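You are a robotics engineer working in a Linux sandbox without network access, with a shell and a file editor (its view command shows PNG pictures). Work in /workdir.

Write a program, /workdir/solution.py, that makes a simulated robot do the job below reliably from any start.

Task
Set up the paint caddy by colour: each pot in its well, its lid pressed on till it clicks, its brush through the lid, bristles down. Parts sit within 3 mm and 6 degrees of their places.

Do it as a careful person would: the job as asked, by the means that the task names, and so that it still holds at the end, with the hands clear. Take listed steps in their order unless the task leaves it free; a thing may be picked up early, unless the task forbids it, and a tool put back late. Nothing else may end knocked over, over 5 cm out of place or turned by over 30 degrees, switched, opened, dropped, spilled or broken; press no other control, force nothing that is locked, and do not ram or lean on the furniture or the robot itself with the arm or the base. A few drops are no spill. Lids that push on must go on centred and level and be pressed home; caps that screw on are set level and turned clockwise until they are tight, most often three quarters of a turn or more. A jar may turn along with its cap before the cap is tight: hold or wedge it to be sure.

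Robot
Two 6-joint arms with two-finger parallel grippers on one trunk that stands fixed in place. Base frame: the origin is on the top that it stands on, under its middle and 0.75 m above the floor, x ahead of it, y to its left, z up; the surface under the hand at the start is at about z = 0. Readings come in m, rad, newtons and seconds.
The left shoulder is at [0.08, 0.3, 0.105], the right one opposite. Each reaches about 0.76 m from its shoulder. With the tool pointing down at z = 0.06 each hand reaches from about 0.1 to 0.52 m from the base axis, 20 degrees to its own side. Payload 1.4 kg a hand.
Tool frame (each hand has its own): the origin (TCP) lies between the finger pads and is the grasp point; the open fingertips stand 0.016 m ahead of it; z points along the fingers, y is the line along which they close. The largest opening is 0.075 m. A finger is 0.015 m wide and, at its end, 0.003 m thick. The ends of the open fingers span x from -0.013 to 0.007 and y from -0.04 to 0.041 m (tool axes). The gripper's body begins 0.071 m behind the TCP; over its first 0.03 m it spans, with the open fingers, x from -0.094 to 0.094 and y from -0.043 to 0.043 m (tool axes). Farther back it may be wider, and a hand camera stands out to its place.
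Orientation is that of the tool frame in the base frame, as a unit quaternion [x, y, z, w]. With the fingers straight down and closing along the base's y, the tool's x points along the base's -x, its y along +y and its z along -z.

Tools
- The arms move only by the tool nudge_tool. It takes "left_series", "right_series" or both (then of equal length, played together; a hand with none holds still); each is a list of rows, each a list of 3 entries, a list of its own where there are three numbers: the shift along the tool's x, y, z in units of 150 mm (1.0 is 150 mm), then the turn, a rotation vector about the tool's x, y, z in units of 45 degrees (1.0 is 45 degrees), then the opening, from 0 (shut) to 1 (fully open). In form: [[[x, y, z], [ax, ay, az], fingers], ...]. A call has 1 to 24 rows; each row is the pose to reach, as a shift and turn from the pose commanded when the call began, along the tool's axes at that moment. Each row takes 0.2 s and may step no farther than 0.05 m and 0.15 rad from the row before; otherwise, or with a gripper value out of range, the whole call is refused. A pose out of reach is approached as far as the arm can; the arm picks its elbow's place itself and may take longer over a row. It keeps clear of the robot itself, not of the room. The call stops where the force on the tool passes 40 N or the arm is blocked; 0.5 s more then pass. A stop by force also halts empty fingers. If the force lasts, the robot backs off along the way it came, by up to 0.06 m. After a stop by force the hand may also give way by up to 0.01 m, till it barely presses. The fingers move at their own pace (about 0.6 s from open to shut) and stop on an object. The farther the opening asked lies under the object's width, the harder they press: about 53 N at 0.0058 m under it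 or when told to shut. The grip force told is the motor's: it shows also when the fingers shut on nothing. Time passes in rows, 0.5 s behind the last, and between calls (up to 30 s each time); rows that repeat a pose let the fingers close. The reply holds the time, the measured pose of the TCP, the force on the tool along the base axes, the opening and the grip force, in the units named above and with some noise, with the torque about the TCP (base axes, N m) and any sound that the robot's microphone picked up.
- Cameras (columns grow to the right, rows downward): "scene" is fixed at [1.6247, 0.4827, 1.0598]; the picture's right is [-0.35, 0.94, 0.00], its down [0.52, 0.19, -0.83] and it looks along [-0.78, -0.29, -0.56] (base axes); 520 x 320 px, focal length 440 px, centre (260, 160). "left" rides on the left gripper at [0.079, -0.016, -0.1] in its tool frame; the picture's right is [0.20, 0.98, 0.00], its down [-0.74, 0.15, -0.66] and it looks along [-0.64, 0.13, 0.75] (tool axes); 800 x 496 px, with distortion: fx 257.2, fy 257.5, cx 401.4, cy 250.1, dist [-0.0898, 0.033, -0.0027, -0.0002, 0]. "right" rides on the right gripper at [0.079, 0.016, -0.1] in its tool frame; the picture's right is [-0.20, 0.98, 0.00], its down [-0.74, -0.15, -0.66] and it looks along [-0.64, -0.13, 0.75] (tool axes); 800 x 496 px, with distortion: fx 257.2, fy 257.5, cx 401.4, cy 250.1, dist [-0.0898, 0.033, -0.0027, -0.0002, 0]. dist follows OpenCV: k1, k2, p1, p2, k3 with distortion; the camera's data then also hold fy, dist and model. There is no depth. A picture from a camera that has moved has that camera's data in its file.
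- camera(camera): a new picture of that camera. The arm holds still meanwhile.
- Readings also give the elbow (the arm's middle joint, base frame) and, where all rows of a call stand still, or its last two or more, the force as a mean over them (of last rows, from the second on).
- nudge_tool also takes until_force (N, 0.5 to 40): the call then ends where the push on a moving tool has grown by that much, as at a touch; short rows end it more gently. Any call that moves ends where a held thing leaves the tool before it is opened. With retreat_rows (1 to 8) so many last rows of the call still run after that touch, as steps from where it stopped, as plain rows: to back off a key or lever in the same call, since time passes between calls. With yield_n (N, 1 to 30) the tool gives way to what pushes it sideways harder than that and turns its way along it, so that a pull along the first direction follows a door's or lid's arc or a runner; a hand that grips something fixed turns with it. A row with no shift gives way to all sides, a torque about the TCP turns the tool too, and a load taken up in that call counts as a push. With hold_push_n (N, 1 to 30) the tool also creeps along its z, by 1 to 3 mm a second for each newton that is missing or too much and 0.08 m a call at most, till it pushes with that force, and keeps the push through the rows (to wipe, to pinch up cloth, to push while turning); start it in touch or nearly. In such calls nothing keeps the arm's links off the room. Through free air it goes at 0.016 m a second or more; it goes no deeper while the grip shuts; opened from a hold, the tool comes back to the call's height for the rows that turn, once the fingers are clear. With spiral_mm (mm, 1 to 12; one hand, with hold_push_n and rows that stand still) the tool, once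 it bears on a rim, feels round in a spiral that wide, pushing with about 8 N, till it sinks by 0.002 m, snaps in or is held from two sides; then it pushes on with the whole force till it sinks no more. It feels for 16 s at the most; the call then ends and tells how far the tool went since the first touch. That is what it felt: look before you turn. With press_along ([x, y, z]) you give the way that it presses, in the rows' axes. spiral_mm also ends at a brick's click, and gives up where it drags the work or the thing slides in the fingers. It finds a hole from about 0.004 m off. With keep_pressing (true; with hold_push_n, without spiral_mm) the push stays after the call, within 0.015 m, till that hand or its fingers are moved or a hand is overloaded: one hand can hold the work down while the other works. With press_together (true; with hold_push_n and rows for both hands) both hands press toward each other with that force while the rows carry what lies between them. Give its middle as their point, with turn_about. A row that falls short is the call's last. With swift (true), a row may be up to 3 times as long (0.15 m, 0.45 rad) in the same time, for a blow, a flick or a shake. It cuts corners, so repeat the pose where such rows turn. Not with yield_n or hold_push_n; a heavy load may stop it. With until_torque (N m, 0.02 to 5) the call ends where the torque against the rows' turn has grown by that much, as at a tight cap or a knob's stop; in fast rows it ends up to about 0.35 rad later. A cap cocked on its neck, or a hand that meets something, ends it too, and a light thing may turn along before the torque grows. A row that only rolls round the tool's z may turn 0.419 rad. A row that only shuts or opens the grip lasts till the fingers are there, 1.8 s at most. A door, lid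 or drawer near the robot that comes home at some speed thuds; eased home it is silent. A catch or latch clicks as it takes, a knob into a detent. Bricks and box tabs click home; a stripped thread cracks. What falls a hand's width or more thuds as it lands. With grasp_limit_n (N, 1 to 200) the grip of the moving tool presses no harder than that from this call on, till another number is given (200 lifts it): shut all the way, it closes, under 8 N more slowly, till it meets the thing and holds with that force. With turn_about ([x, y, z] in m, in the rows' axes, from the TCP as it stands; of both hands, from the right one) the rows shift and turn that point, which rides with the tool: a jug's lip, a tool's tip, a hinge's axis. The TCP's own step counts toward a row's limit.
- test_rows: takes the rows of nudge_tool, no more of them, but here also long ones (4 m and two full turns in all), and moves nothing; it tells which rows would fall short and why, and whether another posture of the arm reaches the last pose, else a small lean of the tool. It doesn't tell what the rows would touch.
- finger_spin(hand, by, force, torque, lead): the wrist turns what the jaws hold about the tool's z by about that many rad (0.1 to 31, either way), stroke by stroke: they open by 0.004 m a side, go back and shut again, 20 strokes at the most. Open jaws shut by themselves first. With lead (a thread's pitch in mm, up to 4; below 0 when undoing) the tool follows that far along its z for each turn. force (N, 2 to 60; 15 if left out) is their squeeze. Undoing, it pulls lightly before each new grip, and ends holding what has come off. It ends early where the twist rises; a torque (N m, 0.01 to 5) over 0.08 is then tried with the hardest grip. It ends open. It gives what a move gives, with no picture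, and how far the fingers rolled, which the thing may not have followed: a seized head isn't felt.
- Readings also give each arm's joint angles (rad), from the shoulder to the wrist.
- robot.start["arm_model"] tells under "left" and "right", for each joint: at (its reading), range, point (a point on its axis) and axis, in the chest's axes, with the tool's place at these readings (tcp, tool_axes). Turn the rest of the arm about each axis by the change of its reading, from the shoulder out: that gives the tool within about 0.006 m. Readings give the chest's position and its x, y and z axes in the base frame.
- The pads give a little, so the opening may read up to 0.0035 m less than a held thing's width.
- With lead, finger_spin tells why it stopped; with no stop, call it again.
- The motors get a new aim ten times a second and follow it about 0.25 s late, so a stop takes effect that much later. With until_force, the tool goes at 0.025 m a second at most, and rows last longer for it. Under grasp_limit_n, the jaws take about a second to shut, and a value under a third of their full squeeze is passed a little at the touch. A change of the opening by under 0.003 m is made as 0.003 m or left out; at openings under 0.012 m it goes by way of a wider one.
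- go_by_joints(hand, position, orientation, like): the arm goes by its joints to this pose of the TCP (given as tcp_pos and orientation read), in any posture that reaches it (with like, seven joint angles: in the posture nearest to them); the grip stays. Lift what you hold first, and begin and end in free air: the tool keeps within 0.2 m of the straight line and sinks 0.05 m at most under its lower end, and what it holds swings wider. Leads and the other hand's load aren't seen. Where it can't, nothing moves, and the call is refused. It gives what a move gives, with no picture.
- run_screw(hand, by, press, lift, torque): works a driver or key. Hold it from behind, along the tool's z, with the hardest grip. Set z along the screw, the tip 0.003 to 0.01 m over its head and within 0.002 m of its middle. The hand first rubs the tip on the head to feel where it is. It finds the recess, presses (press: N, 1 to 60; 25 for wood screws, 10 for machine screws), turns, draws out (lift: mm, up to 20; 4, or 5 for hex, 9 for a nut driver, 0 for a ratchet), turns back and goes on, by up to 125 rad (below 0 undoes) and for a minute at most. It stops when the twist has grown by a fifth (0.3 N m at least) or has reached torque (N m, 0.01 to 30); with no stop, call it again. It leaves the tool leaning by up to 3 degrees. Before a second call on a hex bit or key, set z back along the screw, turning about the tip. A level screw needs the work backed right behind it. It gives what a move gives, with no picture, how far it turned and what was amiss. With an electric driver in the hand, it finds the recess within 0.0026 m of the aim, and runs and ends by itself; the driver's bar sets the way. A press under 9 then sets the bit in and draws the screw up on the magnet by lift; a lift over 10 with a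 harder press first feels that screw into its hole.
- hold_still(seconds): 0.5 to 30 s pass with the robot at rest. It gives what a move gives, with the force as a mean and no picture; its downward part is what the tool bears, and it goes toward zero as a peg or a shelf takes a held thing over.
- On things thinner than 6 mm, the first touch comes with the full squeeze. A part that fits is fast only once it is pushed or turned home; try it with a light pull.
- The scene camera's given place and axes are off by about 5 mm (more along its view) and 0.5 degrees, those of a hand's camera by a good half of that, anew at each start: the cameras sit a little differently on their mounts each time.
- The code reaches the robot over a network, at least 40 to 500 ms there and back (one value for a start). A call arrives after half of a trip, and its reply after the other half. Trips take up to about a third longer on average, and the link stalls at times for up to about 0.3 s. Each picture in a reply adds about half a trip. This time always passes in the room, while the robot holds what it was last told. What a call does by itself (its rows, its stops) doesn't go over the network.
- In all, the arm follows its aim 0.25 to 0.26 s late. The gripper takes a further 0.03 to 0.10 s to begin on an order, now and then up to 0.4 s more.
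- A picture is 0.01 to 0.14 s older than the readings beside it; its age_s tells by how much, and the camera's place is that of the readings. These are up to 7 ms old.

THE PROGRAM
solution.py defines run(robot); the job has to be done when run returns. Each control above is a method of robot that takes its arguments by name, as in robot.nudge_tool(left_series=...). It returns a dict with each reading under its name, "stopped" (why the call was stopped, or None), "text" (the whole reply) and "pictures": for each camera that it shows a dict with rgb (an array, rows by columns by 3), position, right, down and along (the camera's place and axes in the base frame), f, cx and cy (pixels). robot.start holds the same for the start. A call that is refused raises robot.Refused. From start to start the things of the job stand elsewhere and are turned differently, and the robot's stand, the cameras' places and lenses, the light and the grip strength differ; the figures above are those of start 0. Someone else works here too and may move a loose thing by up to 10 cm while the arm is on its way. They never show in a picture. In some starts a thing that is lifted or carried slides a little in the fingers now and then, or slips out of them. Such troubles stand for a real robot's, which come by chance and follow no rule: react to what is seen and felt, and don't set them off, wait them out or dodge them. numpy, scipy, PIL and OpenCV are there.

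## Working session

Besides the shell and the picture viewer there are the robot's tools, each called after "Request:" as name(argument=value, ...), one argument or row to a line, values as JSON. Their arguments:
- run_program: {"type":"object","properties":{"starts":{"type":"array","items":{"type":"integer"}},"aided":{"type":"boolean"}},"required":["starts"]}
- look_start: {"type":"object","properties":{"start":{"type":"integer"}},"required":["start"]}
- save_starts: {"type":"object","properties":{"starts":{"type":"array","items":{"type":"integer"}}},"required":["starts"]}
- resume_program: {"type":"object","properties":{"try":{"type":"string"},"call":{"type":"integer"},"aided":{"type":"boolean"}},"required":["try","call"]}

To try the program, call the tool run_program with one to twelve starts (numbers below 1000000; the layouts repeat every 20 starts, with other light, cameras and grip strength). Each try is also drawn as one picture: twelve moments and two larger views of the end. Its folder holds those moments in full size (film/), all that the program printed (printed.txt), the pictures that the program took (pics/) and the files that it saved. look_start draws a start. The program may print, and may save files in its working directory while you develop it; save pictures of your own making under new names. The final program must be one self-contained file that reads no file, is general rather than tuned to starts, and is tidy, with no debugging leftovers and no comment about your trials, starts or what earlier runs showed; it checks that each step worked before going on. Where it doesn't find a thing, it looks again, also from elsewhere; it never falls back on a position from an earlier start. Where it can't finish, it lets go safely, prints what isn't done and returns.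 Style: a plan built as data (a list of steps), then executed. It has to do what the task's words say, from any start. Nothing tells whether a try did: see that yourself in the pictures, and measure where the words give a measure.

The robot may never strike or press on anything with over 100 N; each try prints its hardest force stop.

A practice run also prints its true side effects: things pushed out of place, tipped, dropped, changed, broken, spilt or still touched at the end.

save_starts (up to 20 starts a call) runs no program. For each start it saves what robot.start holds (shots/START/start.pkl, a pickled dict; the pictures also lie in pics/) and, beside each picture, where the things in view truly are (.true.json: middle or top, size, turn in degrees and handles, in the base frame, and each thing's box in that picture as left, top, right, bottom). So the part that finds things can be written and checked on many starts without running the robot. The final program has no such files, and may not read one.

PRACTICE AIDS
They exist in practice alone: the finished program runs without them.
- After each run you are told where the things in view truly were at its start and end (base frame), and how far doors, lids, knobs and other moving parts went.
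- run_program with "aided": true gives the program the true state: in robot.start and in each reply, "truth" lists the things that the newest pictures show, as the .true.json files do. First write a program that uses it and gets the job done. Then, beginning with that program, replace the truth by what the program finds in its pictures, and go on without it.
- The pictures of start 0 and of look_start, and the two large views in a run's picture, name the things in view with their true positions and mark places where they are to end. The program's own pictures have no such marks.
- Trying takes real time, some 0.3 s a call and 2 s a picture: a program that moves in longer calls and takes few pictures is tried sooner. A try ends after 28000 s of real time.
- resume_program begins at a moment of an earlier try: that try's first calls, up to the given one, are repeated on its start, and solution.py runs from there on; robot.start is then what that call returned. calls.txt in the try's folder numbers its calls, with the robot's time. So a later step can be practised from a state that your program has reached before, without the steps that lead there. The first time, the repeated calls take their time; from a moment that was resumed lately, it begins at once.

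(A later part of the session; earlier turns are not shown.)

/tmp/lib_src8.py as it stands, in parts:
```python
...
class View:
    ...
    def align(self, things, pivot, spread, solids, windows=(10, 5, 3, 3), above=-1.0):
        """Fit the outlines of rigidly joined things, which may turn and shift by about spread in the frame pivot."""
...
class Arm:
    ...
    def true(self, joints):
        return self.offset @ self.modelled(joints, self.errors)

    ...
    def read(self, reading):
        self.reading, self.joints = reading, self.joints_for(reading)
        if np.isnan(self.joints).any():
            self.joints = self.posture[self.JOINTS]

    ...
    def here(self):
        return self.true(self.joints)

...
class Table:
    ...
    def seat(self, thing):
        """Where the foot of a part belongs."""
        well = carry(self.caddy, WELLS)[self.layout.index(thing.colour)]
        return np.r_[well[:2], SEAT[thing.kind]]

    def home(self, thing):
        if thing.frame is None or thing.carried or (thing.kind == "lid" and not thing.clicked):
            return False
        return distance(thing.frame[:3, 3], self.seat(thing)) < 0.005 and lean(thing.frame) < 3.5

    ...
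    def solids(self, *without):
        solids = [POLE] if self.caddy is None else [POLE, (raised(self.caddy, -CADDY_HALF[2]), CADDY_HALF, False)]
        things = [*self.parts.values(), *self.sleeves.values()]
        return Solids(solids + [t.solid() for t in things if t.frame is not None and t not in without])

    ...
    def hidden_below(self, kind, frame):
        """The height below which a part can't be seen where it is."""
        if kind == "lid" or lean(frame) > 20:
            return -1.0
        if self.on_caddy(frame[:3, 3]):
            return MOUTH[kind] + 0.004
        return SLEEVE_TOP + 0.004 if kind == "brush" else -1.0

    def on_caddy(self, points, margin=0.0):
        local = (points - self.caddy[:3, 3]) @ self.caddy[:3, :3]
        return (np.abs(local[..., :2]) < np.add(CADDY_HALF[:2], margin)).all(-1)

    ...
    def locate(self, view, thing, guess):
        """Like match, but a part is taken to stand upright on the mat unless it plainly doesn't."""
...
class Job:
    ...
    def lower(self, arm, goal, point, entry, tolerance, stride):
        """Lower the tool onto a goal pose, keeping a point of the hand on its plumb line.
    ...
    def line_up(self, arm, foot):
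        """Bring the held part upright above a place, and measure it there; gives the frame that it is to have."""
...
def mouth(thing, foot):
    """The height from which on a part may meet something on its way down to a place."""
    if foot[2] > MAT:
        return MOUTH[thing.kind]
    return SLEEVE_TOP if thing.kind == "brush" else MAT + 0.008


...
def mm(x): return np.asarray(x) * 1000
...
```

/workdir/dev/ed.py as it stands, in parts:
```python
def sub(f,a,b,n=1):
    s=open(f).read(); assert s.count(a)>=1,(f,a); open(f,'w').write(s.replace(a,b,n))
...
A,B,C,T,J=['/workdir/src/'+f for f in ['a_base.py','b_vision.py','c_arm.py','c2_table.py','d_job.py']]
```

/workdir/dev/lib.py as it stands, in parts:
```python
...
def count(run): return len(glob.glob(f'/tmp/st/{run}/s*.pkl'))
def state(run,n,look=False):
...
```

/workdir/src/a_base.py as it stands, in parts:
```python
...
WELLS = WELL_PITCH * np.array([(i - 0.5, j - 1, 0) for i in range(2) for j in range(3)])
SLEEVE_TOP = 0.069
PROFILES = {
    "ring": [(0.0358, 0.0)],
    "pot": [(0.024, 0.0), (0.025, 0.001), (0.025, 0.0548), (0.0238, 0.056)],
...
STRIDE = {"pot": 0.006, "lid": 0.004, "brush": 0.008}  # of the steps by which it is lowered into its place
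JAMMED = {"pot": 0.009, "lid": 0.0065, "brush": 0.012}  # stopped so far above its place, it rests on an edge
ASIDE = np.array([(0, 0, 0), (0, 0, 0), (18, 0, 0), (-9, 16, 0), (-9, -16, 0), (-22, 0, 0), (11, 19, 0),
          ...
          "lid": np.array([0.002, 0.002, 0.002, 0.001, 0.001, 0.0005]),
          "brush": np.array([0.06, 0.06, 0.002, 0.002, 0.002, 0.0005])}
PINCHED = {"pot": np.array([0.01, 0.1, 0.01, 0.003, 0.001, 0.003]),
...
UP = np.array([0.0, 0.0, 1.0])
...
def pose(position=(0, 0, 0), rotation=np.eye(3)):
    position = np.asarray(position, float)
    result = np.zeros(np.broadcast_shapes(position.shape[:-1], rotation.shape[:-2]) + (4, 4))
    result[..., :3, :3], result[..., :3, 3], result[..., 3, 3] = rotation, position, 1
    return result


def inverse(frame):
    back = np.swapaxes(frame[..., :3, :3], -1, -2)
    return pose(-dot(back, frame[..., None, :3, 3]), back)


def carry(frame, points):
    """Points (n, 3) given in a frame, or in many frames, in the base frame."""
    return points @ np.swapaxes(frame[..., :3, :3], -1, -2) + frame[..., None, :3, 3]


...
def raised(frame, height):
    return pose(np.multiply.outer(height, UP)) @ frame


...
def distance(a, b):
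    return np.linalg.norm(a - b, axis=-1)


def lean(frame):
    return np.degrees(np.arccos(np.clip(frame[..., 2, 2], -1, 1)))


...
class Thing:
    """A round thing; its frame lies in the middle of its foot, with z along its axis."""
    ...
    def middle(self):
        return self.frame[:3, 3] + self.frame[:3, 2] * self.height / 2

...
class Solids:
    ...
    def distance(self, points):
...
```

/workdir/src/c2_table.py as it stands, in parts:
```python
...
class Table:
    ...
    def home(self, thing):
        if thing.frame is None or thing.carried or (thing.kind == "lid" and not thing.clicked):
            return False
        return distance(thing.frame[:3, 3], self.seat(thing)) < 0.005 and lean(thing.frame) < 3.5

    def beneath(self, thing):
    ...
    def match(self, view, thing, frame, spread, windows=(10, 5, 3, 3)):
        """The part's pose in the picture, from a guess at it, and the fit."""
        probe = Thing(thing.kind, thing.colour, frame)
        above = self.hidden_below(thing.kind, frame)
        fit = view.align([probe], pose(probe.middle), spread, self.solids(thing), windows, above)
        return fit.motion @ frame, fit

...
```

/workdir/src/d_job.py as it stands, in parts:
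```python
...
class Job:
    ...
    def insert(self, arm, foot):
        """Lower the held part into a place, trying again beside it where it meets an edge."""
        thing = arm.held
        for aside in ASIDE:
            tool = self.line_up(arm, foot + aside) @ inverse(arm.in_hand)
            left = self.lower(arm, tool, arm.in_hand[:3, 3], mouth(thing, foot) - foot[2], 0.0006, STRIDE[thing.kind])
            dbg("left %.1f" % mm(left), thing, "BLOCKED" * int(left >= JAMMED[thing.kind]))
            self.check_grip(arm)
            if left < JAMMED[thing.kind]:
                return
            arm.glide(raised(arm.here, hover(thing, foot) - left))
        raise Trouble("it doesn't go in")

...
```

```bash
cd /workdir; for f in build.py shim.py ed.py sum.sh lib.py replay.py v.py t_err.py mock.py; do echo "=== $f"; cat dev/$f; done; ls runs; df -h /workdir | tail -1
```

```text
=== build.py
import sys,re
src=''.join(open('/workdir/src/'+f).read() for f in ['a_base.py','b_vision.py','c_arm.py','c2_table.py','d_job.py'])
if 'final' in sys.argv:
    src=''.join(l for l in src.splitlines(True) if not l.rstrip().endswith('# dbg') and not l.lstrip().startswith('dbg('))
else:
    src+=open('/workdir/dev/shim.py').read()
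    for a in sys.argv[1:]:
        if a.endswith('.pkl'):
            import base64,zlib
            src+='\nRESUME=%r\n'%base64.b64encode(zlib.compress(open(a,'rb').read())).decode()
        elif a.endswith('.py'): src+='\n'+open(a).read()
        elif '=' in a: src+='\n'+a+'\n'
open('/workdir/solution.py','w').write(src)
=== shim.py


# ---- dev shim
import pickle as _pickle, time as _time, traceback as _tb
np.set_printoptions(precision=1, suppress=True, linewidth=200)
_LOG = []
_STATE = {'t': 0, 'n': 0, 'pics': 0}
def dbg(*a):
    if len(a) == 1 and (a[0] is None or isinstance(a[0], list)): return
    print(f"[{_STATE['n']} p{_STATE['pics']} {_STATE['t']:.0f}s]", *a)
def mm(x): return np.asarray(x) * 1000
def desc(T): return f"{mm(T[:3,3])} ax{np.degrees(T[:2,2])}"
class _Logged:
    def __init__(self, robot):
        self._r = robot; self.start = robot.start; self.Refused = robot.Refused
    def __getattr__(self, name):
        def call(**kw):
            r = getattr(self._r, name)(**kw)
            _STATE['n'] += 1; _STATE['t'] = r.get('time') or _STATE['t']
            if name == 'camera': _STATE['pics'] += 1; _STATE['truth'] = r.get('truth')
            slim = dict(r); slim['pictures'] = {c: {k: v for k, v in p.items() if k != 'rgb'} for c, p in r.get('pictures', {}).items()}
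            _LOG.append((name, kw, slim))
            extra = [l for l in r['text'].splitlines() if not any(l.startswith(p) for p in ('time', 'left_', 'right_', 'chest', 'taken', 'left joints', 'right joints', 'truth'))]
            if extra or r['stopped']: dbg('REPLY', name, r['stopped'], extra)
            return r
        return call
_run = run
def run(robot):
    t = _time.time(); c = _time.process_time()
    try:
        _run(_Logged(robot))
    except Exception:
        _tb.print_exc(); print(_tb.format_exc())
    finally:
        for v in _KEPT: keep(v)
        if getattr(robot, 'replay', False) is not True:
            _pickle.dump((robot.start, _LOG), open('log.pkl', 'wb'))
        print('real', round(_time.time() - t), 'cpu', round(_time.process_time() - c))
Fit.__repr__ = lambda f: f"<{f.matched} s{f.support:.2f} c{f.coverage:.2f}>"

_KEPT = []
KEEP_DIR = '.'
def draw(view, scale=1):
    im = cv2.resize(np.clip(view.image, 0, 255).astype(np.uint8)[..., ::-1], None, fx=scale, fy=scale, interpolation=cv2.INTER_CUBIC).copy()
    for here, m, t in getattr(view, 'drawn', []):
        for p, a, b in zip(here, m, t):
            cv2.circle(im, tuple(np.rint((p + .5) * scale - .5).astype(int).tolist()), 0 if scale < 2 else 1, (255, 255, 255) if a else (255, 0, 255) if b else (255, 255, 0), -1)
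    return im
def keep(view):
    if KEEP_DIR != '.': cv2.imwrite(f"{KEEP_DIR}/p{view.number:03d}.png", draw(view, 2)[:700])
_vinit = View.__init__
def _vi(self, *a):
    _vinit(self, *a); self.number = _STATE['pics']
View.__init__ = _vi

import sys as _sys, types as _types, base64 as _b64, zlib as _zlib
_mod = _types.ModuleType('sol'); _sys.modules['sol'] = _mod
for _c in (Job, Arm, Table, Thing, View):
    _c.__module__ = 'sol'; setattr(_mod, _c.__name__, _c)
def _gs(self):
    return {k: v for k, v in self.__dict__.items() if k != 'robot'}
Job.__getstate__ = Arm.__getstate__ = _gs
def checkpoint(job, **extra):
    extra.pop('view', None)
    if KEEP_DIR == '.': _pickle.dump((job, extra, dict(_STATE)), open(f"ck_{_STATE['n']:04d}.pkl", 'wb'))
    print('CHECKPOINT', _STATE['n'])
def restore(robot):
    job, extra, state = _pickle.loads(_zlib.decompress(_b64.b64decode(RESUME)))
    _STATE.update(state)
    job.robot = robot
    for a in job.arms: a.robot = robot
    return job, extra
def later(view):
    if KEEP_DIR != '.': _KEPT.append(view)
def truth(thing, table=None):
    c = [t for t in _STATE.get('truth') or [] if thing.kind in t['name']]
    if not c or thing.frame is None: return ''
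    t = min(c, key=lambda t: distance(np.array(t['centre']), thing.middle))
    return f"TRUE mid {mm(t['centre'])} tilt {t['tilt']} mine-true {mm(thing.middle - t['centre'])}"
=== ed.py
def sub(f,a,b,n=1):
    s=open(f).read(); assert s.count(a)>=1,(f,a); open(f,'w').write(s.replace(a,b,n))
def cut(f,a,b,new):
    s=open(f).read(); i=s.index(a); j=s.index(b,i) if b else len(s); open(f,'w').write(s[:i]+new+s[j:])
A,B,C,T,J=['/workdir/src/'+f for f in ['a_base.py','b_vision.py','c_arm.py','c2_table.py','d_job.py']]
=== sum.sh
#!/bin/bash
# sum.sh RUN: the notable lines
for d in /workdir/runs/$1*; do echo "== $d"; grep -v "   sink\|gap \|sight \|search \| go \|glide\|   turn\|CHECK\|load \|press \|check \|inspect \|hover \|choose .*\]$\| pick \|heard: snap\|mount\| spot \|left [-0-9.]* [a-z]* [a-z]* $\|True home True" $d/printed.txt | cut -c1-${2:-150}; grep relay $d/printed.txt | cut -c1-150; done
=== lib.py
import pickle,time,sys,json,glob,os,io,contextlib
_src=''.join(open(os.environ.get('SRC','/workdir/src')+'/'+f).read() for f in ['a_base.py','b_vision.py','c_arm.py','c2_table.py','d_job.py'])
_p=f'/tmp/lib_src{os.getpid()%10}.py'; open(_p,'w').write(_src+open('/workdir/dev/shim.py').read())
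exec(compile(open(_p).read(),_p,'exec'))
quiet=lambda: contextlib.redirect_stdout(io.StringIO())
def count(run): return len(glob.glob(f'/tmp/st/{run}/s*.pkl'))
def state(run,n,look=False):
    job,arm,eye,last,tr=pickle.load(open(f'/tmp/st/{run}/s{n:03d}.pkl','rb')); _STATE['truth']=tr; _STATE['pics']=n
    v=View(dict(last['meta'],rgb=cv2.imread(last['path'])[...,::-1]),eye)
    if look:
        class R:
            def camera(s,camera): return dict(pictures={camera:dict(last['meta'],rgb=cv2.imread(last['path'])[...,::-1])})
        arm.robot=R()
        with quiet(): v=job.look(arm)
    return job,arm,v
def montage(views,cols=2,scale=2,crop=(150,650,0,350)):
    ims=[]
    for v in views:
        i=draw(v,scale)[crop[2]*scale:crop[3]*scale,crop[0]*scale:crop[1]*scale].copy(); cv2.putText(i,str(v.number),(5,i.shape[0]-8),0,.8,(255,255,255),2); ims.append(i)
    while len(ims)%cols: ims.append(0*ims[0])
    cv2.imwrite('/workdir/v.png',np.vstack([np.hstack(ims[i:i+cols]) for i in range(0,len(ims),cols)]))
=== replay.py
"""replay.py RUN_START [own] [prof] [ov]: feed a run's replies to its own solution.py (own) or the current one; states go to /tmp/st/RUN_START, overlays to /tmp/ov"""
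import sys,pickle,glob,os,numpy as np,cv2,shutil
run=glob.glob("/workdir/runs/%03d_start%s"%(int(sys.argv[1].split("_")[0]),(sys.argv[1].split("_")+["*"])[1]))[0]
start,log=pickle.load(open(run+'/log.pkl','rb'))
pics=sorted((f for f in glob.glob(run+'/pics/*.png') if not os.path.basename(f).startswith('000')),key=lambda f:int(os.path.basename(f).split('_')[0]))
class End(BaseException): pass
LAST={}
class Robot:
    replay=True
    class Refused(Exception): pass
    def __init__(s): s.start=start; s.i=0; s.p=0
    def __getattr__(s,name):
        def call(**kw):
            if s.i>=len(log): raise End('log ends')
            n,k,r=log[s.i]; s.i+=1
            if n!=name: raise End(f'diverged at {s.i}: {name} for {n}')
            if n=='camera':
                LAST.update(meta=list(r['pictures'].values())[0],path=pics[s.p])
                r=dict(r); r['pictures']={c:dict(p,rgb=cv2.imread(pics[s.p])[...,::-1]) for c,p in r['pictures'].items()}; s.p+=1
            return r
        return call
path=run+'/solution.py' if 'own' in sys.argv else '/workdir/solution.py'
G={}; exec(compile(open(path).read(),path,'exec'),G)
G['checkpoint']=lambda *a,**k:None
if 'ov' in sys.argv:
    shutil.rmtree('/tmp/ov',ignore_errors=True); os.makedirs('/tmp/ov'); G['KEEP_DIR']='/tmp/ov'
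if 'prof' not in sys.argv:
    D='/tmp/st/'+sys.argv[1]; shutil.rmtree(D,ignore_errors=True); os.makedirs(D)
    _pic=G['Arm'].picture; _ji=G['Job'].__init__; J=[]
    def ji(self,r): J.append(self); _ji(self,r)
    G['Job'].__init__=ji
    def picture(arm):
        v=_pic(arm); lo,J[0].lookouts=J[0].lookouts,None
        pickle.dump((J[0],arm,v.eye,dict(LAST),G['_STATE'].get('truth')),open(f'{D}/s{v.number:03d}.pkl','wb')); J[0].lookouts=lo; return v
    G['Arm'].picture=picture
def go():
    try: G['run'](Robot())
    except End as e: print(e)
if 'prof' in sys.argv:
    import cProfile,pstats; cProfile.run('go()','/tmp/prof'); pstats.Stats('/tmp/prof').sort_stats('cumtime').print_stats(45)
else: go()
=== v.py
"""v.py RUN:N ...: overlays with the current source -> v.png"""
exec(open('/workdir/dev/lib.py').read())
vs=[]; crop=(250,550,0,260); sc=3
for a in sys.argv[1:]:
    if a=='wide': crop=(100,700,0,340); sc=2; continue
    run,n=a.split(':'); job,arm,v=state(run,int(n),True); T=job.table
    if not arm.held:
        for t in T.parts.values():
            if t.frame is not None and distance(t.middle[:2],arm.here[:2,3])<.04: f,fit=T.locate(v,t,t.frame); print(a,t,desc(f),fit)
    vs.append(v)
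montage(vs,2 if sc==2 else 3 if len(vs)>4 else 2,sc if len(vs)<5 else 2,crop)
=== t_err.py
exec(open('/workdir/dev/lib.py').read())
def to_true(T):
    yc=round((T.caddy[1,3]-.025)/.05)*.05+.025; xc=.39 if T.caddy[0,3]>.32 else .26
    R=np.eye(3) if T.caddy[0,0]>0 else turn(UP*np.pi)
    return pose((xc,yc,CADDY_TOP),R)@inverse(T.caddy)
def err(T,t,frame,arm):
    M=to_true(T); mid=carry(M,Thing(t.kind,frame=frame).middle[None])[0]
    c=[x for x in _STATE['truth'] or [] if t.kind in x['name']]
    if not c: return None
    e=min((mid-x['centre'] for x in c),key=np.linalg.norm)
    al=unit(-arm.here[:3,0]*(1,1,0))
    return mm([e@al,e@np.cross(UP,al),e[2]]) if np.linalg.norm(e)<.012 else None
def bench(runs,kinds=KINDS,show=False):
  R={}
  for run in runs:
   for n in range(11,count(run)+1):
    job,arm,eye,last,tr=pickle.load(open(f'/tmp/st/{run}/s{n:03d}.pkl','rb')); T=job.table
    if not job.surveyed: continue
    near=[t for t in T.parts.values() if t.kind in kinds and t.frame is not None and not t.carried and distance(t.middle[:2],arm.here[:2,3])<.04 and not any(o.kind!=t.kind and o.frame is not None and o.middle[2]>t.middle[2] and distance(o.middle[:2],t.middle[:2])<.01 for o in T.parts.values())]
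    if not (arm.held.kind in kinds if arm.held else near): continue
    job,arm,v=state(run,n,True); T=job.table
    def add(k,e,s):
        if e is not None:
            R.setdefault(k,[]).append(np.r_[e,100*s])
            if show: print(run,n,k,e,'%.2f'%s)
    if arm.held: add('held '+arm.held.kind,err(T,arm.held,arm.here@arm.in_hand,arm),0)
    else:
        for t in near:
            t=T.parts[t.kind,t.colour]; f,fit=T.locate(v,t,t.frame)
            if fit.good(.6): add(('seated ' if T.on_caddy(t.middle) else 'loose ')+t.kind,err(T,t,f,arm),fit.support)
  for k,a in sorted(R.items()): a=np.array(a); print('  ',k,len(a),'mean',a.mean(0),'sd',a.std(0))
if __name__=='__main__' and len(sys.argv)>1: bench([a for a in sys.argv[1:] if '_' in a],show='show' in sys.argv)
=== mock.py
"""mock.py LAYOUT [events...]: run solution.py on a kinematic toy robot (logic test only). events: drop:KIND:COLOUR:POSE  move:KIND:COLOUR  slide:KIND:COLOUR"""
import sys,pickle,json,glob,os,time,numpy as np,cv2,shutil
G={}; exec(compile(open('/workdir/solution.py').read(),'/workdir/solution.py','exec'),G); globals().update({k:v for k,v in G.items() if not k.startswith('__')})
N=int(sys.argv[1]); EV=[a.split(':') for a in sys.argv[2:] if ':' in a]
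start=pickle.load(open(f'/workdir/shots/{N}/start.pkl','rb'))
tr=json.load(open(glob.glob(f'/workdir/shots/{N}/pics/*scene*.true.json')[0])); tr=tr['things'] if 'things' in tr else tr
RGB=dict(red=(190,35,35),orange=(235,110,30),yellow=(240,195,35),green=(45,130,50),blue=(40,85,170),purple=(110,50,150))
rng=np.random.default_rng(N)
cad=[t for t in tr if 'caddy' in t['name']]
by=[t['centre'][1] for t in tr if 'brush' in t['name']]
cc=cad[0]['centre'] if cad else [.39 if [t for t in tr if "brush" in t["name"]][0]["centre"][0]<.3 else .26,np.mean(by),0]
CAD=pose((cc[0],cc[1],CADDY_TOP)); W=dict(zip(COLOURS,carry(CAD,WELLS)))
things=[]
for kind in KINDS:
    cs=[t['centre'] for t in tr if kind in t['name']]
    k=0
    while len(cs)<6:
        k+=1; c=np.mean(cs,0)+np.r_[rng.uniform(-.13,.13,2),0]*(1+k/1000)
        if min(distance(c[:2],np.array(t['centre'][:2])) for t in tr+[{'centre':x} for x in cs])>.08-k*1e-5 and abs(c[1]-cc[1])>.19 and .17<c[0]<.49: cs.append(c)
    things+=[Thing(kind,col,pose((c[0],c[1],MAT))) for col,c in zip(rng.permutation(COLOURS),cs)]
SL=[t.frame.copy() for t in things if t.kind=='brush']
get=lambda k,c:[t for t in things if t.kind==k and t.colour==c][0]
class Robot:
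    replay=True
    class Refused(Exception): pass
    def __init__(s):
        s.start=start; s.t=0; s.a={n:Arm(s,n) for n in ('left','right')}; s.np=0
        for a in s.a.values(): a.cmd=a.reading.copy(); a.pos=a.reading.copy(); a.gap=.075; a.f=0; a.load=None; a.worst=1
    def reply(s,text='',stopped=None):
        r=dict(stopped=stopped,text=text,time=s.t,pictures={},heard='snap' if 'snap' in text else None)
        for n,a in s.a.items():
            r.update({n+'_tcp_pos':a.pos[:3,3].tolist(),n+'_orientation':Rotation.from_matrix(a.pos[:3,:3]).as_quat().tolist(),n+'_finger_gap':a.gap,n+'_ft_force':[0,0,a.f],n+'_joint angles':np.insert(a.joints_for(a.pos),2,0).tolist(),n+'_grasp_force':53. if a.load else 0.})
        return r
    def support(s,t):
        foot=t.frame[:3,3]
        if lean(t.frame)>20: return -1
        for c,w in W.items():
            d=distance(foot[:2],w[:2]); pot=get('pot',c); inw=distance(pot.frame[:2,3],w[:2])<.003 and pot is not t
            if t.kind=='pot' and d<.002: return SEAT['pot']
            if t.kind=='lid' and inw and d<.05:
                return (SEAT['lid']+(0 if getattr(t,'clicked',0) else .002)) if distance(foot[:2],pot.frame[:2,3])<.0015 else MOUTH['lid']
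            if t.kind=='brush' and inw and d<.03: return SEAT['brush'] if d<.008 else MOUTH['brush']
        return CADDY_TOP if (np.abs(foot[:2]-CAD[:2,3])<CADDY_HALF[:2]).all() else MAT
    def go_by_joints(s,hand,position,orientation,like):
        a=s.a[hand]; a.cmd=pose(position,Rotation.from_quat(orientation).as_matrix()); a.pos=a.cmd.copy(); s.t+=1; return s.reply()
    def hold_still(s,seconds): s.t+=seconds; return s.reply()
    def nudge_tool(s,**kw):
        (key,rows),=kw.items(); a=s.a[key.split('_')[0]]; base=a.cmd; text=''; assert 1<=len(rows)<=24
        s.t+=.7
        for sh,ro,g in rows:
            new=base@pose(np.array(sh)*.15,turn(np.array(ro)*np.pi/4)); st=step_to(new,a.cmd); s.t+=.2
            if np.linalg.norm(st[3:])>.05 or np.linalg.norm(st[:3])>.15 or not 0<=g<=1: raise s.Refused('row too long')
            q=a.joints_for(new)
            if not ((q>a.limits[:,0])&(q<a.limits[:,1])).all(): return s.reply('hand out of reach')
            before=a.pos; a.cmd=new; a.pos=new.copy(); a.f=0
            if a.load:
                t=a.load; t.frame=a.pos@a.rel; sup=s.support(t); low=t.frame[2,3]
                was=getattr(t,'rests',None); t.rests=None
                if was is not None and low<was+1e-4:
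                    a.pos=before; t.frame=a.pos@a.rel; t.rests=was; a.f=800*(was-low)
                elif low<sup-1e-4 and sup>0:
                    a.f=800*(sup-low); a.pos=raised(before,sup-(before@a.rel)[2,3]) if sup-low>.008 else raised(a.pos,sup-low); t.frame=a.pos@a.rel; t.rests=sup
                if t.kind=='lid' and t.rests and .05<t.rests<.07 and a.f>14 and not getattr(t,'clicked',0):
                    t.clicked=1; t.rests-=.002; a.pos=raised(a.pos,-.002); t.frame=a.pos@a.rel; text='heard: snap'
                for e in list(EV):
                    if e[1:3]==[t.kind,t.colour] and t.frame[2,3]>a.lifted+.05:
                        if e[0]=='drop':
                            EV.remove(e); a.load=None; a.gap=0; m=t.middle*(1,1,0)+np.r_[rng.uniform(-.02,.02,2),0]; an=rng.uniform(0,6.3); ax=np.r_[np.cos(an),np.sin(an),0]
                            if t.kind=='brush': m=m+(-.045,0,0); ax=np.r_[0,np.sign(ax[0]),0]
                            t.frame={'up':pose(m+UP*MAT),'lying':standing(m-ax*t.height/2+UP*(MAT+t.radius),ax),'flipped':standing(m+UP*(MAT+t.height),-UP)}[e[3]]
                            print('MOCK drop',t,desc(t.frame)); return s.reply(stopped='the held thing left the tool')
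                        if e[0]=='slide':
                            EV.remove(e); a.rel=pose(PINCH)@pose((0,0,.003),turn([0,.15,0]))@pose(-PINCH)@a.rel; t.frame=a.pos@a.rel
            for e in list(EV):
                t=get(*e[1:3])
                if e[0]=='move' and distance(t.middle,a.pos[:3,3])<.13:
                    EV.remove(e)
                    for _ in range(200):
                        p=t.frame[:3,3]+np.r_[rng.uniform(-.07,.07,2),0]
                        if min(distance(p[:2],o.middle[:2]) for o in things if o is not t)>.065 and abs(p[1]-cc[1])>.17: t.frame=pose(p); print('MOCK move',t,mm(p)); break
            want=g*.075; a.gap=want if not a.load else max(want,a.gap)
            if a.load and want>2*a.load.radius:
                t=a.load; a.load=None; t.rests=None; sup=s.support(t); print('MOCK release',t,desc(t.frame),'above %.1f'%mm(t.frame[2,3]-sup))
                if lean(t.frame)<20: t.frame=pose((*t.frame[:2,3],sup))
            elif not a.load and want<.004:
                for t in things:
                    p=carry(inverse(t.frame)@a.pos,PINCH[None])[0]
                    if np.hypot(*p[:2])<.011 and 0<p[2]<t.height+.003:
                        a.load=t; a.rel=inverse(a.pos)@t.frame; a.rel[1,3]-=carry(a.rel,UP[None]*p[2])[0,1]; a.gap=2*t.radius-.0015; a.lifted=t.frame[2,3]
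            q=a.joints_for(a.pos)[None]; a.errors*=0
            sol=Solids([POLE,(raised(CAD,-CADDY_HALF[2]),CADDY_HALF,False)]+[t.solid() for t in things if t is not a.load and distance(t.middle,a.pos[:3,3])<.4 and not (a.gap<.004 and distance(t.middle,a.pos[:3,3])<.06)])
            c=a.clearance(q,a.gap,sol,MAT-.003)[0]
            if c<-.002: print('MOCK HIT',a.name,'%.1f'%mm(c),mm(a.pos[:3,3]))
        return s.reply(text)
    def camera(s,camera):
        a=s.a[camera]; p=dict(start['pictures'][camera]); eye=a.pos@a.mount; s.t+=.25; s.np+=1
        im=np.full((496,800,3),135,np.uint8); v=View.__new__(View); v.focal=np.array([p['f'],p['fy']]); v.centre=np.array([p['cx'],p['cy']]); v.distortion=p['dist']; v.eye=eye
        def poly(pts,col):
            loc=(pts-eye[:3,3])@eye[:3,:3]; ok=(loc[:,2]>.012)&(np.abs(loc[:,:2]).max(1)<2.6*loc[:,2])
            if ok.sum()>3:
                m=np.zeros((496*2,1600),np.uint8); cv2.fillConvexPoly(big,cv2.convexHull(np.rint((v.pixels(pts[ok])*2+.5)*16).astype(np.int32)),col,cv2.LINE_8,4)
        big=np.full((992,1600,3),135,np.uint8)
        an=np.linspace(0,2*np.pi,48); circ=np.c_[np.cos(an),np.sin(an),0*an]
        def body(fr,prof,col):
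            for (r0,h0),(r1,h1) in zip(prof,prof[1:]):
                n=max(1,int((h1-h0)/.015))
                for k in range(n): poly(carry(fr,np.vstack([circ*(r0+(r1-r0)*u/n)+UP*(h0+(h1-h0)*u/n) for u in (k,k+1)])),col)
        for c,w in W.items(): poly(w+circ*.0358,RGB[c])
        items=[(t.middle,t) for t in things]+[(f[:3,3]+UP*.03,f) for f in SL]
        for m,t in sorted(items,key=lambda i:-distance(i[0][:2],eye[:2,3])+i[0][2]*.05):
            if not isinstance(t,Thing): body(t,PROFILES['sleeve'],(190,170,150)); continue
            prof=PROFILES[t.kind]; z=t.frame[2,3]
            if t.kind=='brush' and z<.03 and lean(t.frame)<20: prof=[(.0052,(.069 if z<.012 else .077)-z)]+prof[1:]
            if t.kind=='pot' and .012<z<.03 and lean(t.frame)<20: prof=[(.025,.037-z),prof[-1]]
            body(t.frame,prof,RGB[t.colour])
        for h in FINGER_HULLS:
            for side in (-1,1): poly(carry(a.pos,(h+[0,a.gap/2,0])*[1,side,1]),(45,45,45))
        im=cv2.GaussianBlur(cv2.resize(big,(800,496),interpolation=cv2.INTER_AREA),(0,0),.6); im[380:,250:550]=(52,50,51)
        cv2.imwrite(f'{s.np:03d}.png',im[...,::-1])
        p['rgb']=im; p.update(position=eye[:3,3],right=eye[:3,0],down=eye[:3,1],along=eye[:3,2]); return dict(stopped=None,text='',pictures={camera:p})
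D=f'/tmp/mock{N}'; shutil.rmtree(D,ignore_errors=True); os.makedirs(D); os.chdir(D)
if 'ov' in sys.argv: os.makedirs('/tmp/ov',exist_ok=True); G['KEEP_DIR']='/tmp/ov'
r=Robot()
if 'prof' in sys.argv:
    import cProfile,pstats; cProfile.run('G["run"](r)','/tmp/prof'); pstats.Stats('/tmp/prof').sort_stats('cumtime').print_stats(50)
else: G['run'](r)
bad=[f'{t} {desc(pose(-np.r_[W[t.colour][:2],SEAT[t.kind]])@t.frame)}' for t in things if distance(t.frame[:3,3],np.r_[W[t.colour][:2],SEAT[t.kind]])>.003 or (t.kind=='lid' and not getattr(t,'clicked',0))]
print('MOCK END t=%.0f pics=%d'%(r.t,r.np),'bad:',len(bad),bad[:4])
002_start7
003_start7
004_start7
005_start7
006_start2
006_start4
006_start7
007_start7
008_start7
009_start0
009_start3
/dev/vda        252G  2.3G   79G   3% /
```

```bash
cd /workdir; ls runs/009_start0 | head -30; grep -n "brush" runs/009_start0/printed.txt | grep -v "search\|inspect" | cut -c1-190 | head -70
```

```text
calls.txt
ck_0069.pkl
ck_0092.pkl
ck_0118.pkl
ck_0142.pkl
ck_0167.pkl
ck_0191.pkl
ck_0222.pkl
ck_0254.pkl
ck_0285.pkl
ck_0311.pkl
ck_0342.pkl
ck_0372.pkl
ck_0401.pkl
ck_0427.pkl
ck_0455.pkl
ck_0485.pkl
ck_0511.pkl
ck_0541.pkl
film
film.png
log.pkl
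pics
printed.txt
solution.py
506:[372 p52 661s] choose yellow brush [240.8 -55.4   8.5] ax[0. 0.] right cost 5.4 tilt 30.0 yaw 82.0  [ 424.  -116.8   21. ]
509:[374 p53 666s] pick yellow brush [241.8 -56.    8.4] ax[ 0.1 -0. ] change [ 0.9  0.5 -0.   1.  -0.6 -0.1] hand off [-5.3 -6.7 -3.8  0.6  5.8 64.1]
520:[384 p54 682s] load yellow brush <61 s0.81 c0.65> swell 0.11 slip [ 8.9 -4.6 -5.1 -0.5 -0.1  0. ]
522:[384 p54 682s] hover yellow brush [ 0.1  4.3 99.1] ax[-0.9 -0.1] TRUE mid [ 431. -108.  197.] tilt 1 mine-true [-6.8 -6.  -2.7]
537:[398 p54 698s] left 1.0 yellow brush 
540:[401 p55 701s] check yellow brush [ 1.4  0.1 -0. ] ax[-0.9 -0.4] <63 s1.00 c0.81>
541:[401 p55 701s] placed yellow brush True home True TRUE mid [ 434. -113.   96.] tilt 0 mine-true [-8.6 -4.4 -0.1]
543:[401 p55 701s] choose orange brush [241.1  45.9   9. ] ax[ 0. -0.] right cost 5.8 tilt 35.0 yaw 82.0  [424.4 -29.1  21. ]
546:[403 p56 707s] pick orange brush [240.8  45.2   8.5] ax[ 0.1 -0. ] change [ 0.3  0.8 -0.  -0.1 -0.7 -0.5] hand off [-26.2   9.8 -14.    1.6  -1.2  59.9]
558:[414 p57 723s] load orange brush <68 s0.92 c0.64> swell 0.20 slip [ 3.3 20.4 -2.4  1.1 -0.4 -1.6]
560:[414 p57 723s] hover orange brush [-4.2 -0.1 99.1] ax[0.1 0.5] TRUE mid [428. -22. 197.] tilt 1 mine-true [-7.7 -6.5 -1.9]
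571:[424 p57 735s] left 1.1 orange brush 
574:[427 p58 738s] check orange brush [ 0.5  1.9 -0.1] ax[-1.  -0.9] <54 s0.84 c0.83>
575:[427 p58 738s] placed orange brush True home True TRUE mid [434. -22.  96.] tilt 0 mine-true [-10.2  -6.4  -0.1]
577:[427 p58 738s] choose red brush [ 242.5 -105.5    7.4] ax[ 0.1 -0. ] left cost 6.9 tilt 35.0 yaw -68.0  [424.6  59.8  21. ]
581:[431 p59 753s] pick red brush [ 241.9 -106.1    8.4] ax[0. 0.] change [-1.  -0.5  0.  -0.7 -0.5  1. ] hand off [ 5.9  3.   8.4  0.2  4.7 65.4]
592:[441 p60 767s] load red brush <76 s1.00 c0.66> swell -0.05 slip [ 3.5 10.2 -2.4 -0.1  0.3 -0.6]
594:[441 p60 767s] hover red brush [-5.7 -3.5 99.7] ax[0.4 0.4] TRUE mid [429.  60. 197.] tilt 1 mine-true [-8.3 -1.2 -2.1]
606:[452 p60 780s] left 0.5 red brush 
609:[455 p61 784s] check red brush [ 1.7  1.4 -0.1] ax[-0.8  0.2] <63 s1.00 c0.82>
610:[455 p61 784s] placed red brush True home True TRUE mid [436.  65.  96.] tilt 1 mine-true [-11.2  -4.5  -0.1]
612:[455 p61 784s] choose purple brush [241.5  -4.8   8.1] ax[-0. -0.] right cost 6.2 tilt 30.0 yaw 60.0  [ 336.8 -116.5   21. ]
616:[458 p62 795s] pick purple brush [241.1  -5.4   8.7] ax[ 0. -0.] change [ 0.1  0.3 -0.  -0.4 -0.7  0.6] hand off [-14.4   4.6  -5.5  -1.8  -3.1  62. ]
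628:[469 p63 810s] load purple brush <76 s0.97 c0.67> swell 0.13 slip [-2.2 13.1  1.3  0.6 -0.7 -1.6]
630:[469 p63 810s] hover purple brush [-4.6  3.6 95.9] ax[ 0.9 -0.2] TRUE mid [ 342. -108.  193.] tilt 0 mine-true [-7.6 -6.5 -1.1]
644:[482 p63 825s] left -0.4 purple brush 
647:[485 p64 828s] check purple brush [ 0.1 -0.6 -0. ] ax[0.1 0.4] <62 s1.00 c0.81>
648:[485 p64 828s] placed purple brush True home True TRUE mid [ 347. -112.   96.] tilt 0 mine-true [-9.5 -5.7 -0. ]
650:[485 p64 828s] choose blue brush [240.2  95.3   8.9] ax[ 0. -0.] right cost 5.1 tilt 35.0 yaw 68.0  [335.9 -29.7  21. ]
653:[487 p65 834s] pick blue brush [240.6  95.3   8.8] ax[ 0.1 -0. ] change [ 0.5  0.7 -0.   0.5 -0.1 -0.1] hand off [-15.3  -0.7 -15.   -1.7  -6.5  64. ]
664:[497 p66 848s] load blue brush <76 s1.00 c0.66> swell -0.07 slip [-1.3 11.8  0.7  0.6 -0.9 -2.3]
666:[497 p66 848s] hover blue brush [-2.8  2.5 92.9] ax[1.1 0.8] TRUE mid [343. -20. 190.] tilt 0 mine-true [-7.2 -7.6 -0.9]
678:[508 p66 861s] left 0.7 blue brush 
681:[511 p67 864s] check blue brush [ 0.5 -0.4 -0.1] ax[ 0.2 -0.2] <63 s1.00 c0.82>
682:[511 p67 864s] placed blue brush True home True TRUE mid [347. -25.  96.] tilt 0 mine-true [-9.5 -5.2 -0.1]
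684:[511 p67 864s] choose green brush [ 241.8 -155.8    8.5] ax[0. 0.] right cost 5.5 tilt 35.0 yaw 38.0  [337.1  57.7  21. ]
687:[513 p68 868s] pick green brush [ 242.2 -155.3    8.4] ax[ 0. -0.] change [ 0.2 -0.5 -0.   0.4  0.5 -0.2] hand off [  4.5 -10.5  18.1   1.7   5.7  67.4]
699:[524 p69 884s] load green brush <67 s0.86 c0.67> swell 0.21 slip [  2.6 -12.8  -1.5   1.   -0.9   2.7]
701:[524 p69 884s] hover green brush [ 7.3 -0.9 97.2] ax[-1.5 -0.8] TRUE mid [350.  60. 197.] tilt 1 mine-true [-8.  -3.9 -4.2]
716:[538 p69 901s] left -0.8 green brush 
719:[541 p70 904s] check green brush [ 1.7  1.5 -0. ] ax[-1.3 -1.6] <63 s1.00 c0.82>
720:[541 p70 904s] placed green brush True home True TRUE mid [344.  62.  96.] tilt 0 mine-true [-7.8 -4.2 -0.1]
```

```bash
cd /workdir; grep -n "brush" runs/009_start3/printed.txt | grep  "placed\|hover\|left [-0-9]\|check" | cut -c1-190 | head -50; python3 - <<'E'
import json,glob
f=glob.glob('/workdir/shots/0/pics/*scene*.true.json')[0]
t=json.load(open(f)); t=t['things'] if 'things' in t else t
for x in t[:40:4]: print(x)
E
```

```text
582:[423 p59 636s] hover yellow brush [-6.6  2.5 96.9] ax[ 0.6 -0.1] TRUE mid [ 425. -211.  196.] tilt 0 mine-true [-1.   2.8 -3.5]
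595:[435 p59 647s] left -0.0 yellow brush 
598:[438 p60 650s] check yellow brush [4.6 0.7 0.1] ax[-4.2 -0.7] <44 s0.72 c0.79>
599:[438 p60 650s] placed yellow brush True home False TRUE mid [ 432. -214.   96.] tilt 0 mine-true [-2.5  4.2 -0.1]
604:[440 p61 652s] check yellow brush [ 0.4 -0.1 -0.1] ax[-0.4 -0.1] <35 s0.54 c0.84>
611:[443 p62 656s] check yellow brush [ 2.6 -3.3  0. ] ax[-3.   2.1] <68 s0.97 c0.91>
615:[445 p63 660s] check yellow brush [4.5 0.  0.1] ax[-4.  -0.5] <44 s0.70 c0.82>
630:[456 p64 672s] hover yellow brush [-3.2 -1.5 96.4] ax[1.  0.5] TRUE mid [ 431. -213.  194.] tilt 4 mine-true [-3.5  3.  -1.6]
645:[470 p64 685s] left -0.9 yellow brush 
648:[473 p65 688s] check yellow brush [-0.2  0.1 -0. ] ax[0.1 0.6] <52 s0.83 c0.82>
649:[473 p65 688s] placed yellow brush True home True TRUE mid [ 435. -213.   96.] tilt 3 mine-true [-4.7  4.4 -0.1]
668:[486 p67 707s] hover orange brush [-3.2  2.1 98.8] ax[ 0.2 -0.2] TRUE mid [ 429. -122.  197.] tilt 1 mine-true [-2.5  1.9 -2.2]
682:[499 p67 720s] left -0.7 orange brush 
685:[502 p68 722s] check orange brush [ 0.4  1.3 -0. ] ax[-0.6 -0.3] <64 s1.00 c0.82>
686:[502 p68 722s] placed orange brush True home True TRUE mid [ 433. -125.   96.] tilt 0 mine-true [-3.8  4.4 -0.1]
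705:[515 p70 740s] hover red brush [-2.  -0.6 98.9] ax[0.2 0.3] TRUE mid [430. -34. 196.] tilt 1 mine-true [-3.   1.3 -1.1]
717:[526 p70 751s] left 0.4 red brush 
720:[529 p71 754s] check red brush [-0.4  1.6 -0. ] ax[ 0.2 -0.7] <63 s1.00 c0.82>
721:[529 p71 754s] placed red brush True home True TRUE mid [434. -35.  96.] tilt 0 mine-true [-5.2  2.2 -0. ]
740:[542 p73 771s] hover purple brush [-1.8  1.  95.1] ax[0.  0.2] TRUE mid [ 343. -212.  193.] tilt 0 mine-true [-1.9  1.8 -2. ]
755:[556 p73 785s] left 0.7 purple brush 
758:[559 p74 787s] check purple brush [ 3.5 -0.9  0.1] ax[-3.6  0.9] <62 s1.00 c0.79>
759:[559 p74 787s] placed purple brush True home False TRUE mid [ 343. -213.   96.] tilt 2 mine-true [-1.9  3.  -0.1]
764:[561 p75 790s] check purple brush [ 3.7 -0.7  0.1] ax[-3.8  0.7] <62 s1.00 c0.81>
779:[572 p76 802s] hover purple brush [-2.8  2.9 95.7] ax[0.9 0.2] TRUE mid [ 344. -210.  193.] tilt 1 mine-true [-2.9  1.2 -1.4]
792:[584 p76 814s] left -0.5 purple brush 
795:[587 p77 817s] check purple brush [ 0.4 -1.  -0.1] ax[-0.6 -0.1] <61 s1.00 c0.79>
796:[587 p77 817s] placed purple brush True home True TRUE mid [ 345. -214.   96.] tilt 0 mine-true [-3.   2.7 -0.1]
815:[600 p79 834s] hover blue brush [-4.   1.2 92.4] ax[1.4 0.7] TRUE mid [ 342. -122.  189.] tilt 1 mine-true [-2.5  1.1 -0. ]
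828:[612 p79 846s] left -0.6 blue brush 
831:[615 p80 849s] check blue brush [ 0.3  0.7 -0. ] ax[-0.2 -0.4] <63 s1.00 c0.82>
832:[615 p80 849s] placed blue brush True home True TRUE mid [ 346. -125.   96.] tilt 0 mine-true [-4.3  3.  -0. ]
851:[628 p82 867s] hover green brush [-4.4 -5.6 94.6] ax[0.3 0.2] TRUE mid [341. -40. 191.] tilt 1 mine-true [-3.9  1.4 -0.4]
865:[641 p82 880s] left -0.1 green brush 
868:[644 p83 882s] check green brush [-0.7  1.1 -0. ] ax[ 0.3 -0.1] <61 s1.00 c0.79>
869:[644 p83 882s] placed green brush True home True TRUE mid [345. -36.  96.] tilt 0 mine-true [-4.4  2.8 -0. ]
{'name': 'non-spill pot', 'centre': [0.386, 0.325, 0.037], 'size': [0.05, 0.05, 0.056], 'yaw': -76.0, 'tilt': 0, 'foot_top_z': [0.009, 0.065], 'box': [332, 198, 348, 219]}
{'name': 'non-spill pot', 'centre': [0.483, 0.292, 0.037], 'size': [0.05, 0.05, 0.056], 'yaw': -147.0, 'tilt': 0, 'foot_top_z': [0.009, 0.065], 'box': [316, 212, 332, 234]}
{'name': 'non-spill pot', 'centre': [0.481, 0.172, 0.037], 'size': [0.05, 0.05, 0.056], 'yaw': 15.0, 'tilt': 0, 'foot_top_z': [0.009, 0.065], 'box': [284, 204, 299, 225]}
{'name': 'funnel lid', 'centre': [0.373, -0.23, 0.017], 'size': [0.057, 0.057, 0.016], 'yaw': 0.0, 'tilt': 0, 'foot_top_z': [0.009, 0.026], 'box': [195, 172, 210, 184]}
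```

```bash
cd /workdir; grep -n -A22 "hover purple brush" runs/009_start3/printed.txt | head -24 | cut -c1-140
python3 - <<'E'
exec(open('/workdir/dev/ed.py').read())
sub(A,'''"brush": np.array([0.06, 0.06, 0.002, 0.002, 0.002, 0.0005])}''','''"brush": np.array([0.06, 0.06, 0.002, 0.001, 0.001, 0.0005])}''')
sub(A,'''SLEEVE_TOP = 0.069
''','''SLEEVE_TOP = 0.069
WAIST = 0.047  # where the lid's hole is on a brush that is home
''')
sub(A,'''JAMMED = {"pot": 0.009, "lid": 0.0065, "brush": 0.012}''','''BEYOND = {"pot": 0.0, "lid": 0.0, "brush": 0.003}  # aimed so far below its place, it surely stands when let go
JAMMED = {"pot": 0.009, "lid": 0.0065, "brush": 0.015}''')
sub(T,'''        return distance(thing.frame[:3, 3], self.seat(thing)) < 0.005 and lean(thing.frame) < 3.5
''','''        ends = np.outer([0, thing.height], UP)
        return distance(carry(thing.frame, ends), self.seat(thing) + ends).max() < 0.005 and lean(thing.frame) < 3.5
''')
sub(T,'''        probe = Thing(thing.kind, thing.colour, frame)
        above = self.hidden_below(thing.kind, frame)
        fit = view.align([probe], pose(probe.middle), spread, self.solids(thing), windows, above)
''','''        pivot = pose(frame[:3, 3] + frame[:3, 2] * min(thing.height / 2, WAIST))
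        above = self.hidden_below(thing.kind, frame)
        fit = view.align([Thing(thing.kind, thing.colour, frame)], pivot, spread, self.solids(thing), windows, above)
''')
sub(J,'''            tool = self.line_up(arm, foot + aside) @ inverse(arm.in_hand)
            left = self.lower(arm, tool, arm.in_hand[:3, 3], mouth(thing, foot) - foot[2], 0.0006, STRIDE[thing.kind])
''','''            tool = raised(self.line_up(arm, foot + aside), -BEYOND[thing.kind]) @ inverse(arm.in_hand)
            entry = mouth(thing, foot) - foot[2] + BEYOND[thing.kind]
            left = self.lower(arm, tool, arm.in_hand[:3, 3], entry, 0.0006, STRIDE[thing.kind])
''')
E
cat > dev/t_seat.py <<'E'
exec(open('/workdir/dev/lib.py').read())
for run in sys.argv[1:]:
  for n in range(11,count(run)+1):
    job,arm,eye,last,tr=pickle.load(open(f'/tmp/st/{run}/s{n:03d}.pkl','rb')); T=job.table
    near=[t for t in T.parts.values() if t.kind=='brush' and t.frame is not None and not t.carried and distance(t.middle[:2],arm.here[:2,3])<.04 and T.on_caddy(t.middle)]
    if not near or arm.held: continue
    job,arm,v=state(run,n,True); T=job.table; t=T.parts['brush',near[0].colour]
    f,fit=T.locate(v,t,pose(T.seat(t))); t.frame=f
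    tru=lambda k,p:min((x for x in tr if k in x['name']),key=lambda x:distance(np.array(x['centre']),p))
    b=tru('brush',t.middle); l=tru('lid',t.middle)
    print(run,n,t,'mid',mm(t.middle-T.seat(t))[:2],'top',mm(carry(f,UP[None]*.15)[0]-T.seat(t))[:2],'lean %.1f'%lean(f),fit,T.home(t),'| true-lid',mm(np.subtract(b['centre'],l['centre'])[:2]),b['tilt'])
E
ls /tmp/st; python3 dev/t_seat.py 9_0 9_3
```

```text
740:[542 p73 771s] hover purple brush [-1.8  1.  95.1] ax[0.  0.2] TRUE mid [ 343. -212.  193.] tilt 0 mine-true [-1.9  1.8 -2. ]
741-[543 p73 773s]    glide [-2.3 -0.7 78.7] [-7.4 13.2  2. ] [0.6 1.9 1.9]
742-[544 p73 774s]    turn [-0.1 -0.5 72.9] [-0.6  2.1 -0.8] [2.2 1.1 2.6]
743-[545 p73 775s]    sink 65.3 [-0.1 -1.  65.8] [-2.   1.8 -3.3] [1.9 1.  1.9]
744-[546 p73 776s]    sink 61.4 [ 1.9  0.6 61. ] [ 2.3 -3.8 -0.2] [2.7 1.4 2.7]
745-[547 p73 777s]    sink 58.7 [ 0.8  0.5 59.9] [-0.4 -2.3  1.2] [ 0.8 -0.3  1.5]
746-[548 p73 778s]    sink 58.1 [-1.  -0.4 57.4] [-2.9  1.1  0.8] [1.7 0.3 0.9]
747-[549 p73 778s]    sink 49.4 [-0.  -0.  49.4] [-2.9  1.1  0.8] [ 2.4 -0.3  1.9]
748-[550 p73 779s]    sink 41.4 [ 0.4 -0.2 41.8] [-0.7 -0.5  1.3] [1.4 0.  1.3]
749-[551 p73 780s]    sink 33.8 [-1.1 -0.2 34.1] [-2.9  1.1  0.8] [1.1 0.5 0.5]
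750-[552 p73 781s]    sink 26.1 [-0.7 -0.1 26.1] [-2.5  1.6 -1.4] [1.3 0.4 1.8]
751-[553 p73 782s]    sink 18.1 [ 0.7 -0.2 18.1] [-0.2 -0.4 -0.6] [2.7 1.1 2.2]
752-[554 p73 783s]    sink 10.1 [0.1 0.8 9.9] [-0.7 -0.5  1.3] [0.9 1.2 1.1]
753-[555 p73 784s]    sink 1.9 [0.2 0.2 1.7] [-0.7 -0.5  1.3] [1.1 0.3 0.7]
754-[556 p73 785s]    sink 0.0 [0.2 0.3 0.7] [-2.6 -0.8  0.8] [1.5 0.7 0. ]
755-[556 p73 785s] left 0.7 purple brush 
756-[556 p73 785s] gap 9.4
757-[559 p74 787s] sight right <147 s0.97 c0.39> off [ 0.5  2.8 -3.3  0.6 -1.  -0.3]
758-[559 p74 787s] check purple brush [ 3.5 -0.9  0.1] ax[-3.6  0.9] <62 s1.00 c0.79>
759-[559 p74 787s] placed purple brush True home False TRUE mid [ 343. -213.   96.] tilt 2 mine-true [-1.9  3.  -0.1]
760-CHECKPOINT 559
761-[559 p74 787s] choose purple brush [ 345.8 -211.1   21.1] ax[-3.6  0.9] right cost 4.7 tilt 30.0 yaw 22.0  [ 342.4 -210.5   21. ]
762-[559 p74 787s] go right 2 [[338.0, -213.0, 220.0], [333.0, -211.0, 216.0]]
--
9_0
9_3
9_0 55 yellow brush mid [-0.2 -0.5] top [-1.  -0.9] lean 0.7 <62 s1.00 c0.79> True | true-lid [0. 1.] 0
9_0 58 orange brush mid [-1.   0.4] top [-2.4 -0.6] lean 1.3 <56 s0.89 c0.82> True | true-lid [0. 2.] 0
9_0 61 red brush mid [0.3 1.5] top [-0.3  1.8] lean 0.6 <63 s1.00 c0.82> True | true-lid [2. 0.] 1
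9_0 64 purple brush mid [ 0.2 -0.1] top [0.4 0.4] lean 0.4 <62 s1.00 c0.81> True | true-lid [-87.   2.] 0
9_0 67 blue brush mid [ 0.6 -0.6] top [ 1.1 -0.9] lean 0.4 <63 s1.00 c0.82> True | true-lid [  0. -87.] 0
9_0 70 green brush mid [-0.3 -0.9] top [-1.6 -2.8] lean 1.7 <63 s1.00 c0.82> True | true-lid [-1. -1.] 0
9_3 60 yellow brush mid [-0.5 -0.3] top [-1.7 -0.6] lean 1.0 <60 s0.98 c0.79> True | true-lid [ 0. -1.] 0
9_3 61 yellow brush mid [ 0.2 -0.2] top [ 0.6 -0.4] lean 0.3 <49 s1.00 c0.64> True | true-lid [ 0. -1.] 0
9_3 63 yellow brush mid [-0.6 -0.6] top [-2.1 -1.1] lean 1.2 <63 s1.00 c0.82> True | true-lid [ 0. -1.] 0
9_3 65 yellow brush mid [1.4 1.1] top [4.8 2.3] lean 2.8 <57 s0.95 c0.78> False | true-lid [3. 1.] 3
9_3 68 orange brush mid [-0.5  0.7] top [-1.1  0.5] lean 0.5 <64 s1.00 c0.82> True | true-lid [0. 0.] 0
9_3 71 red brush mid [-0.2  0.5] top [ 0.1 -0.2] lean 0.6 <63 s1.00 c0.82> True | true-lid [0. 1.] 0
9_3 74 purple brush mid [-1.7  0.2] top [-5.8  1.3] lean 3.3 <62 s1.00 c0.79> False | true-lid [-89.   1.] 2
9_3 75 purple brush mid [-1.8  0.2] top [-6.1  1.2] lean 3.4 <61 s1.00 c0.79> False | true-lid [-89.   1.] 2
9_3 77 purple brush mid [-0.3 -0.9] top [-1.1 -1.2] lean 0.6 <61 s1.00 c0.79> True | true-lid [-87.   0.] 0
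9_3 80 blue brush mid [-0.1  0.1] top [-0.1 -0.2] lean 0.3 <61 s1.00 c0.79> True | true-lid [  1. -89.] 0
9_3 83 green brush mid [-0.4  0.9] top [0.1 0.9] lean 0.3 <61 s1.00 c0.79> True | true-lid [0. 0.] 0
9_3 84 purple brush mid [-0.3 -1. ] top [-1.  -1.4] lean 0.6 <61 s1.00 c0.79> True | true-lid [-87.   0.] 0
```

```bash
cd /workdir; python3 dev/build.py; (timeout 500 python3 dev/mock.py 18 | grep "MOCK [EH]\|Not done\|set up\|Trace\|Error\|^[a-z]* [a-z]*: " | tail -5) & (timeout 500 python3 dev/mock.py 6 | grep "MOCK [EH]\|Not done\|set up\|Trace\|Error\|^[a-z]* [a-z]*: " | tail -5); wait
```

```text
The caddy is set up.
MOCK END t=673 pics=69 bad: 0 []
The caddy is set up.
MOCK END t=663 pics=72 bad: 0 []
```

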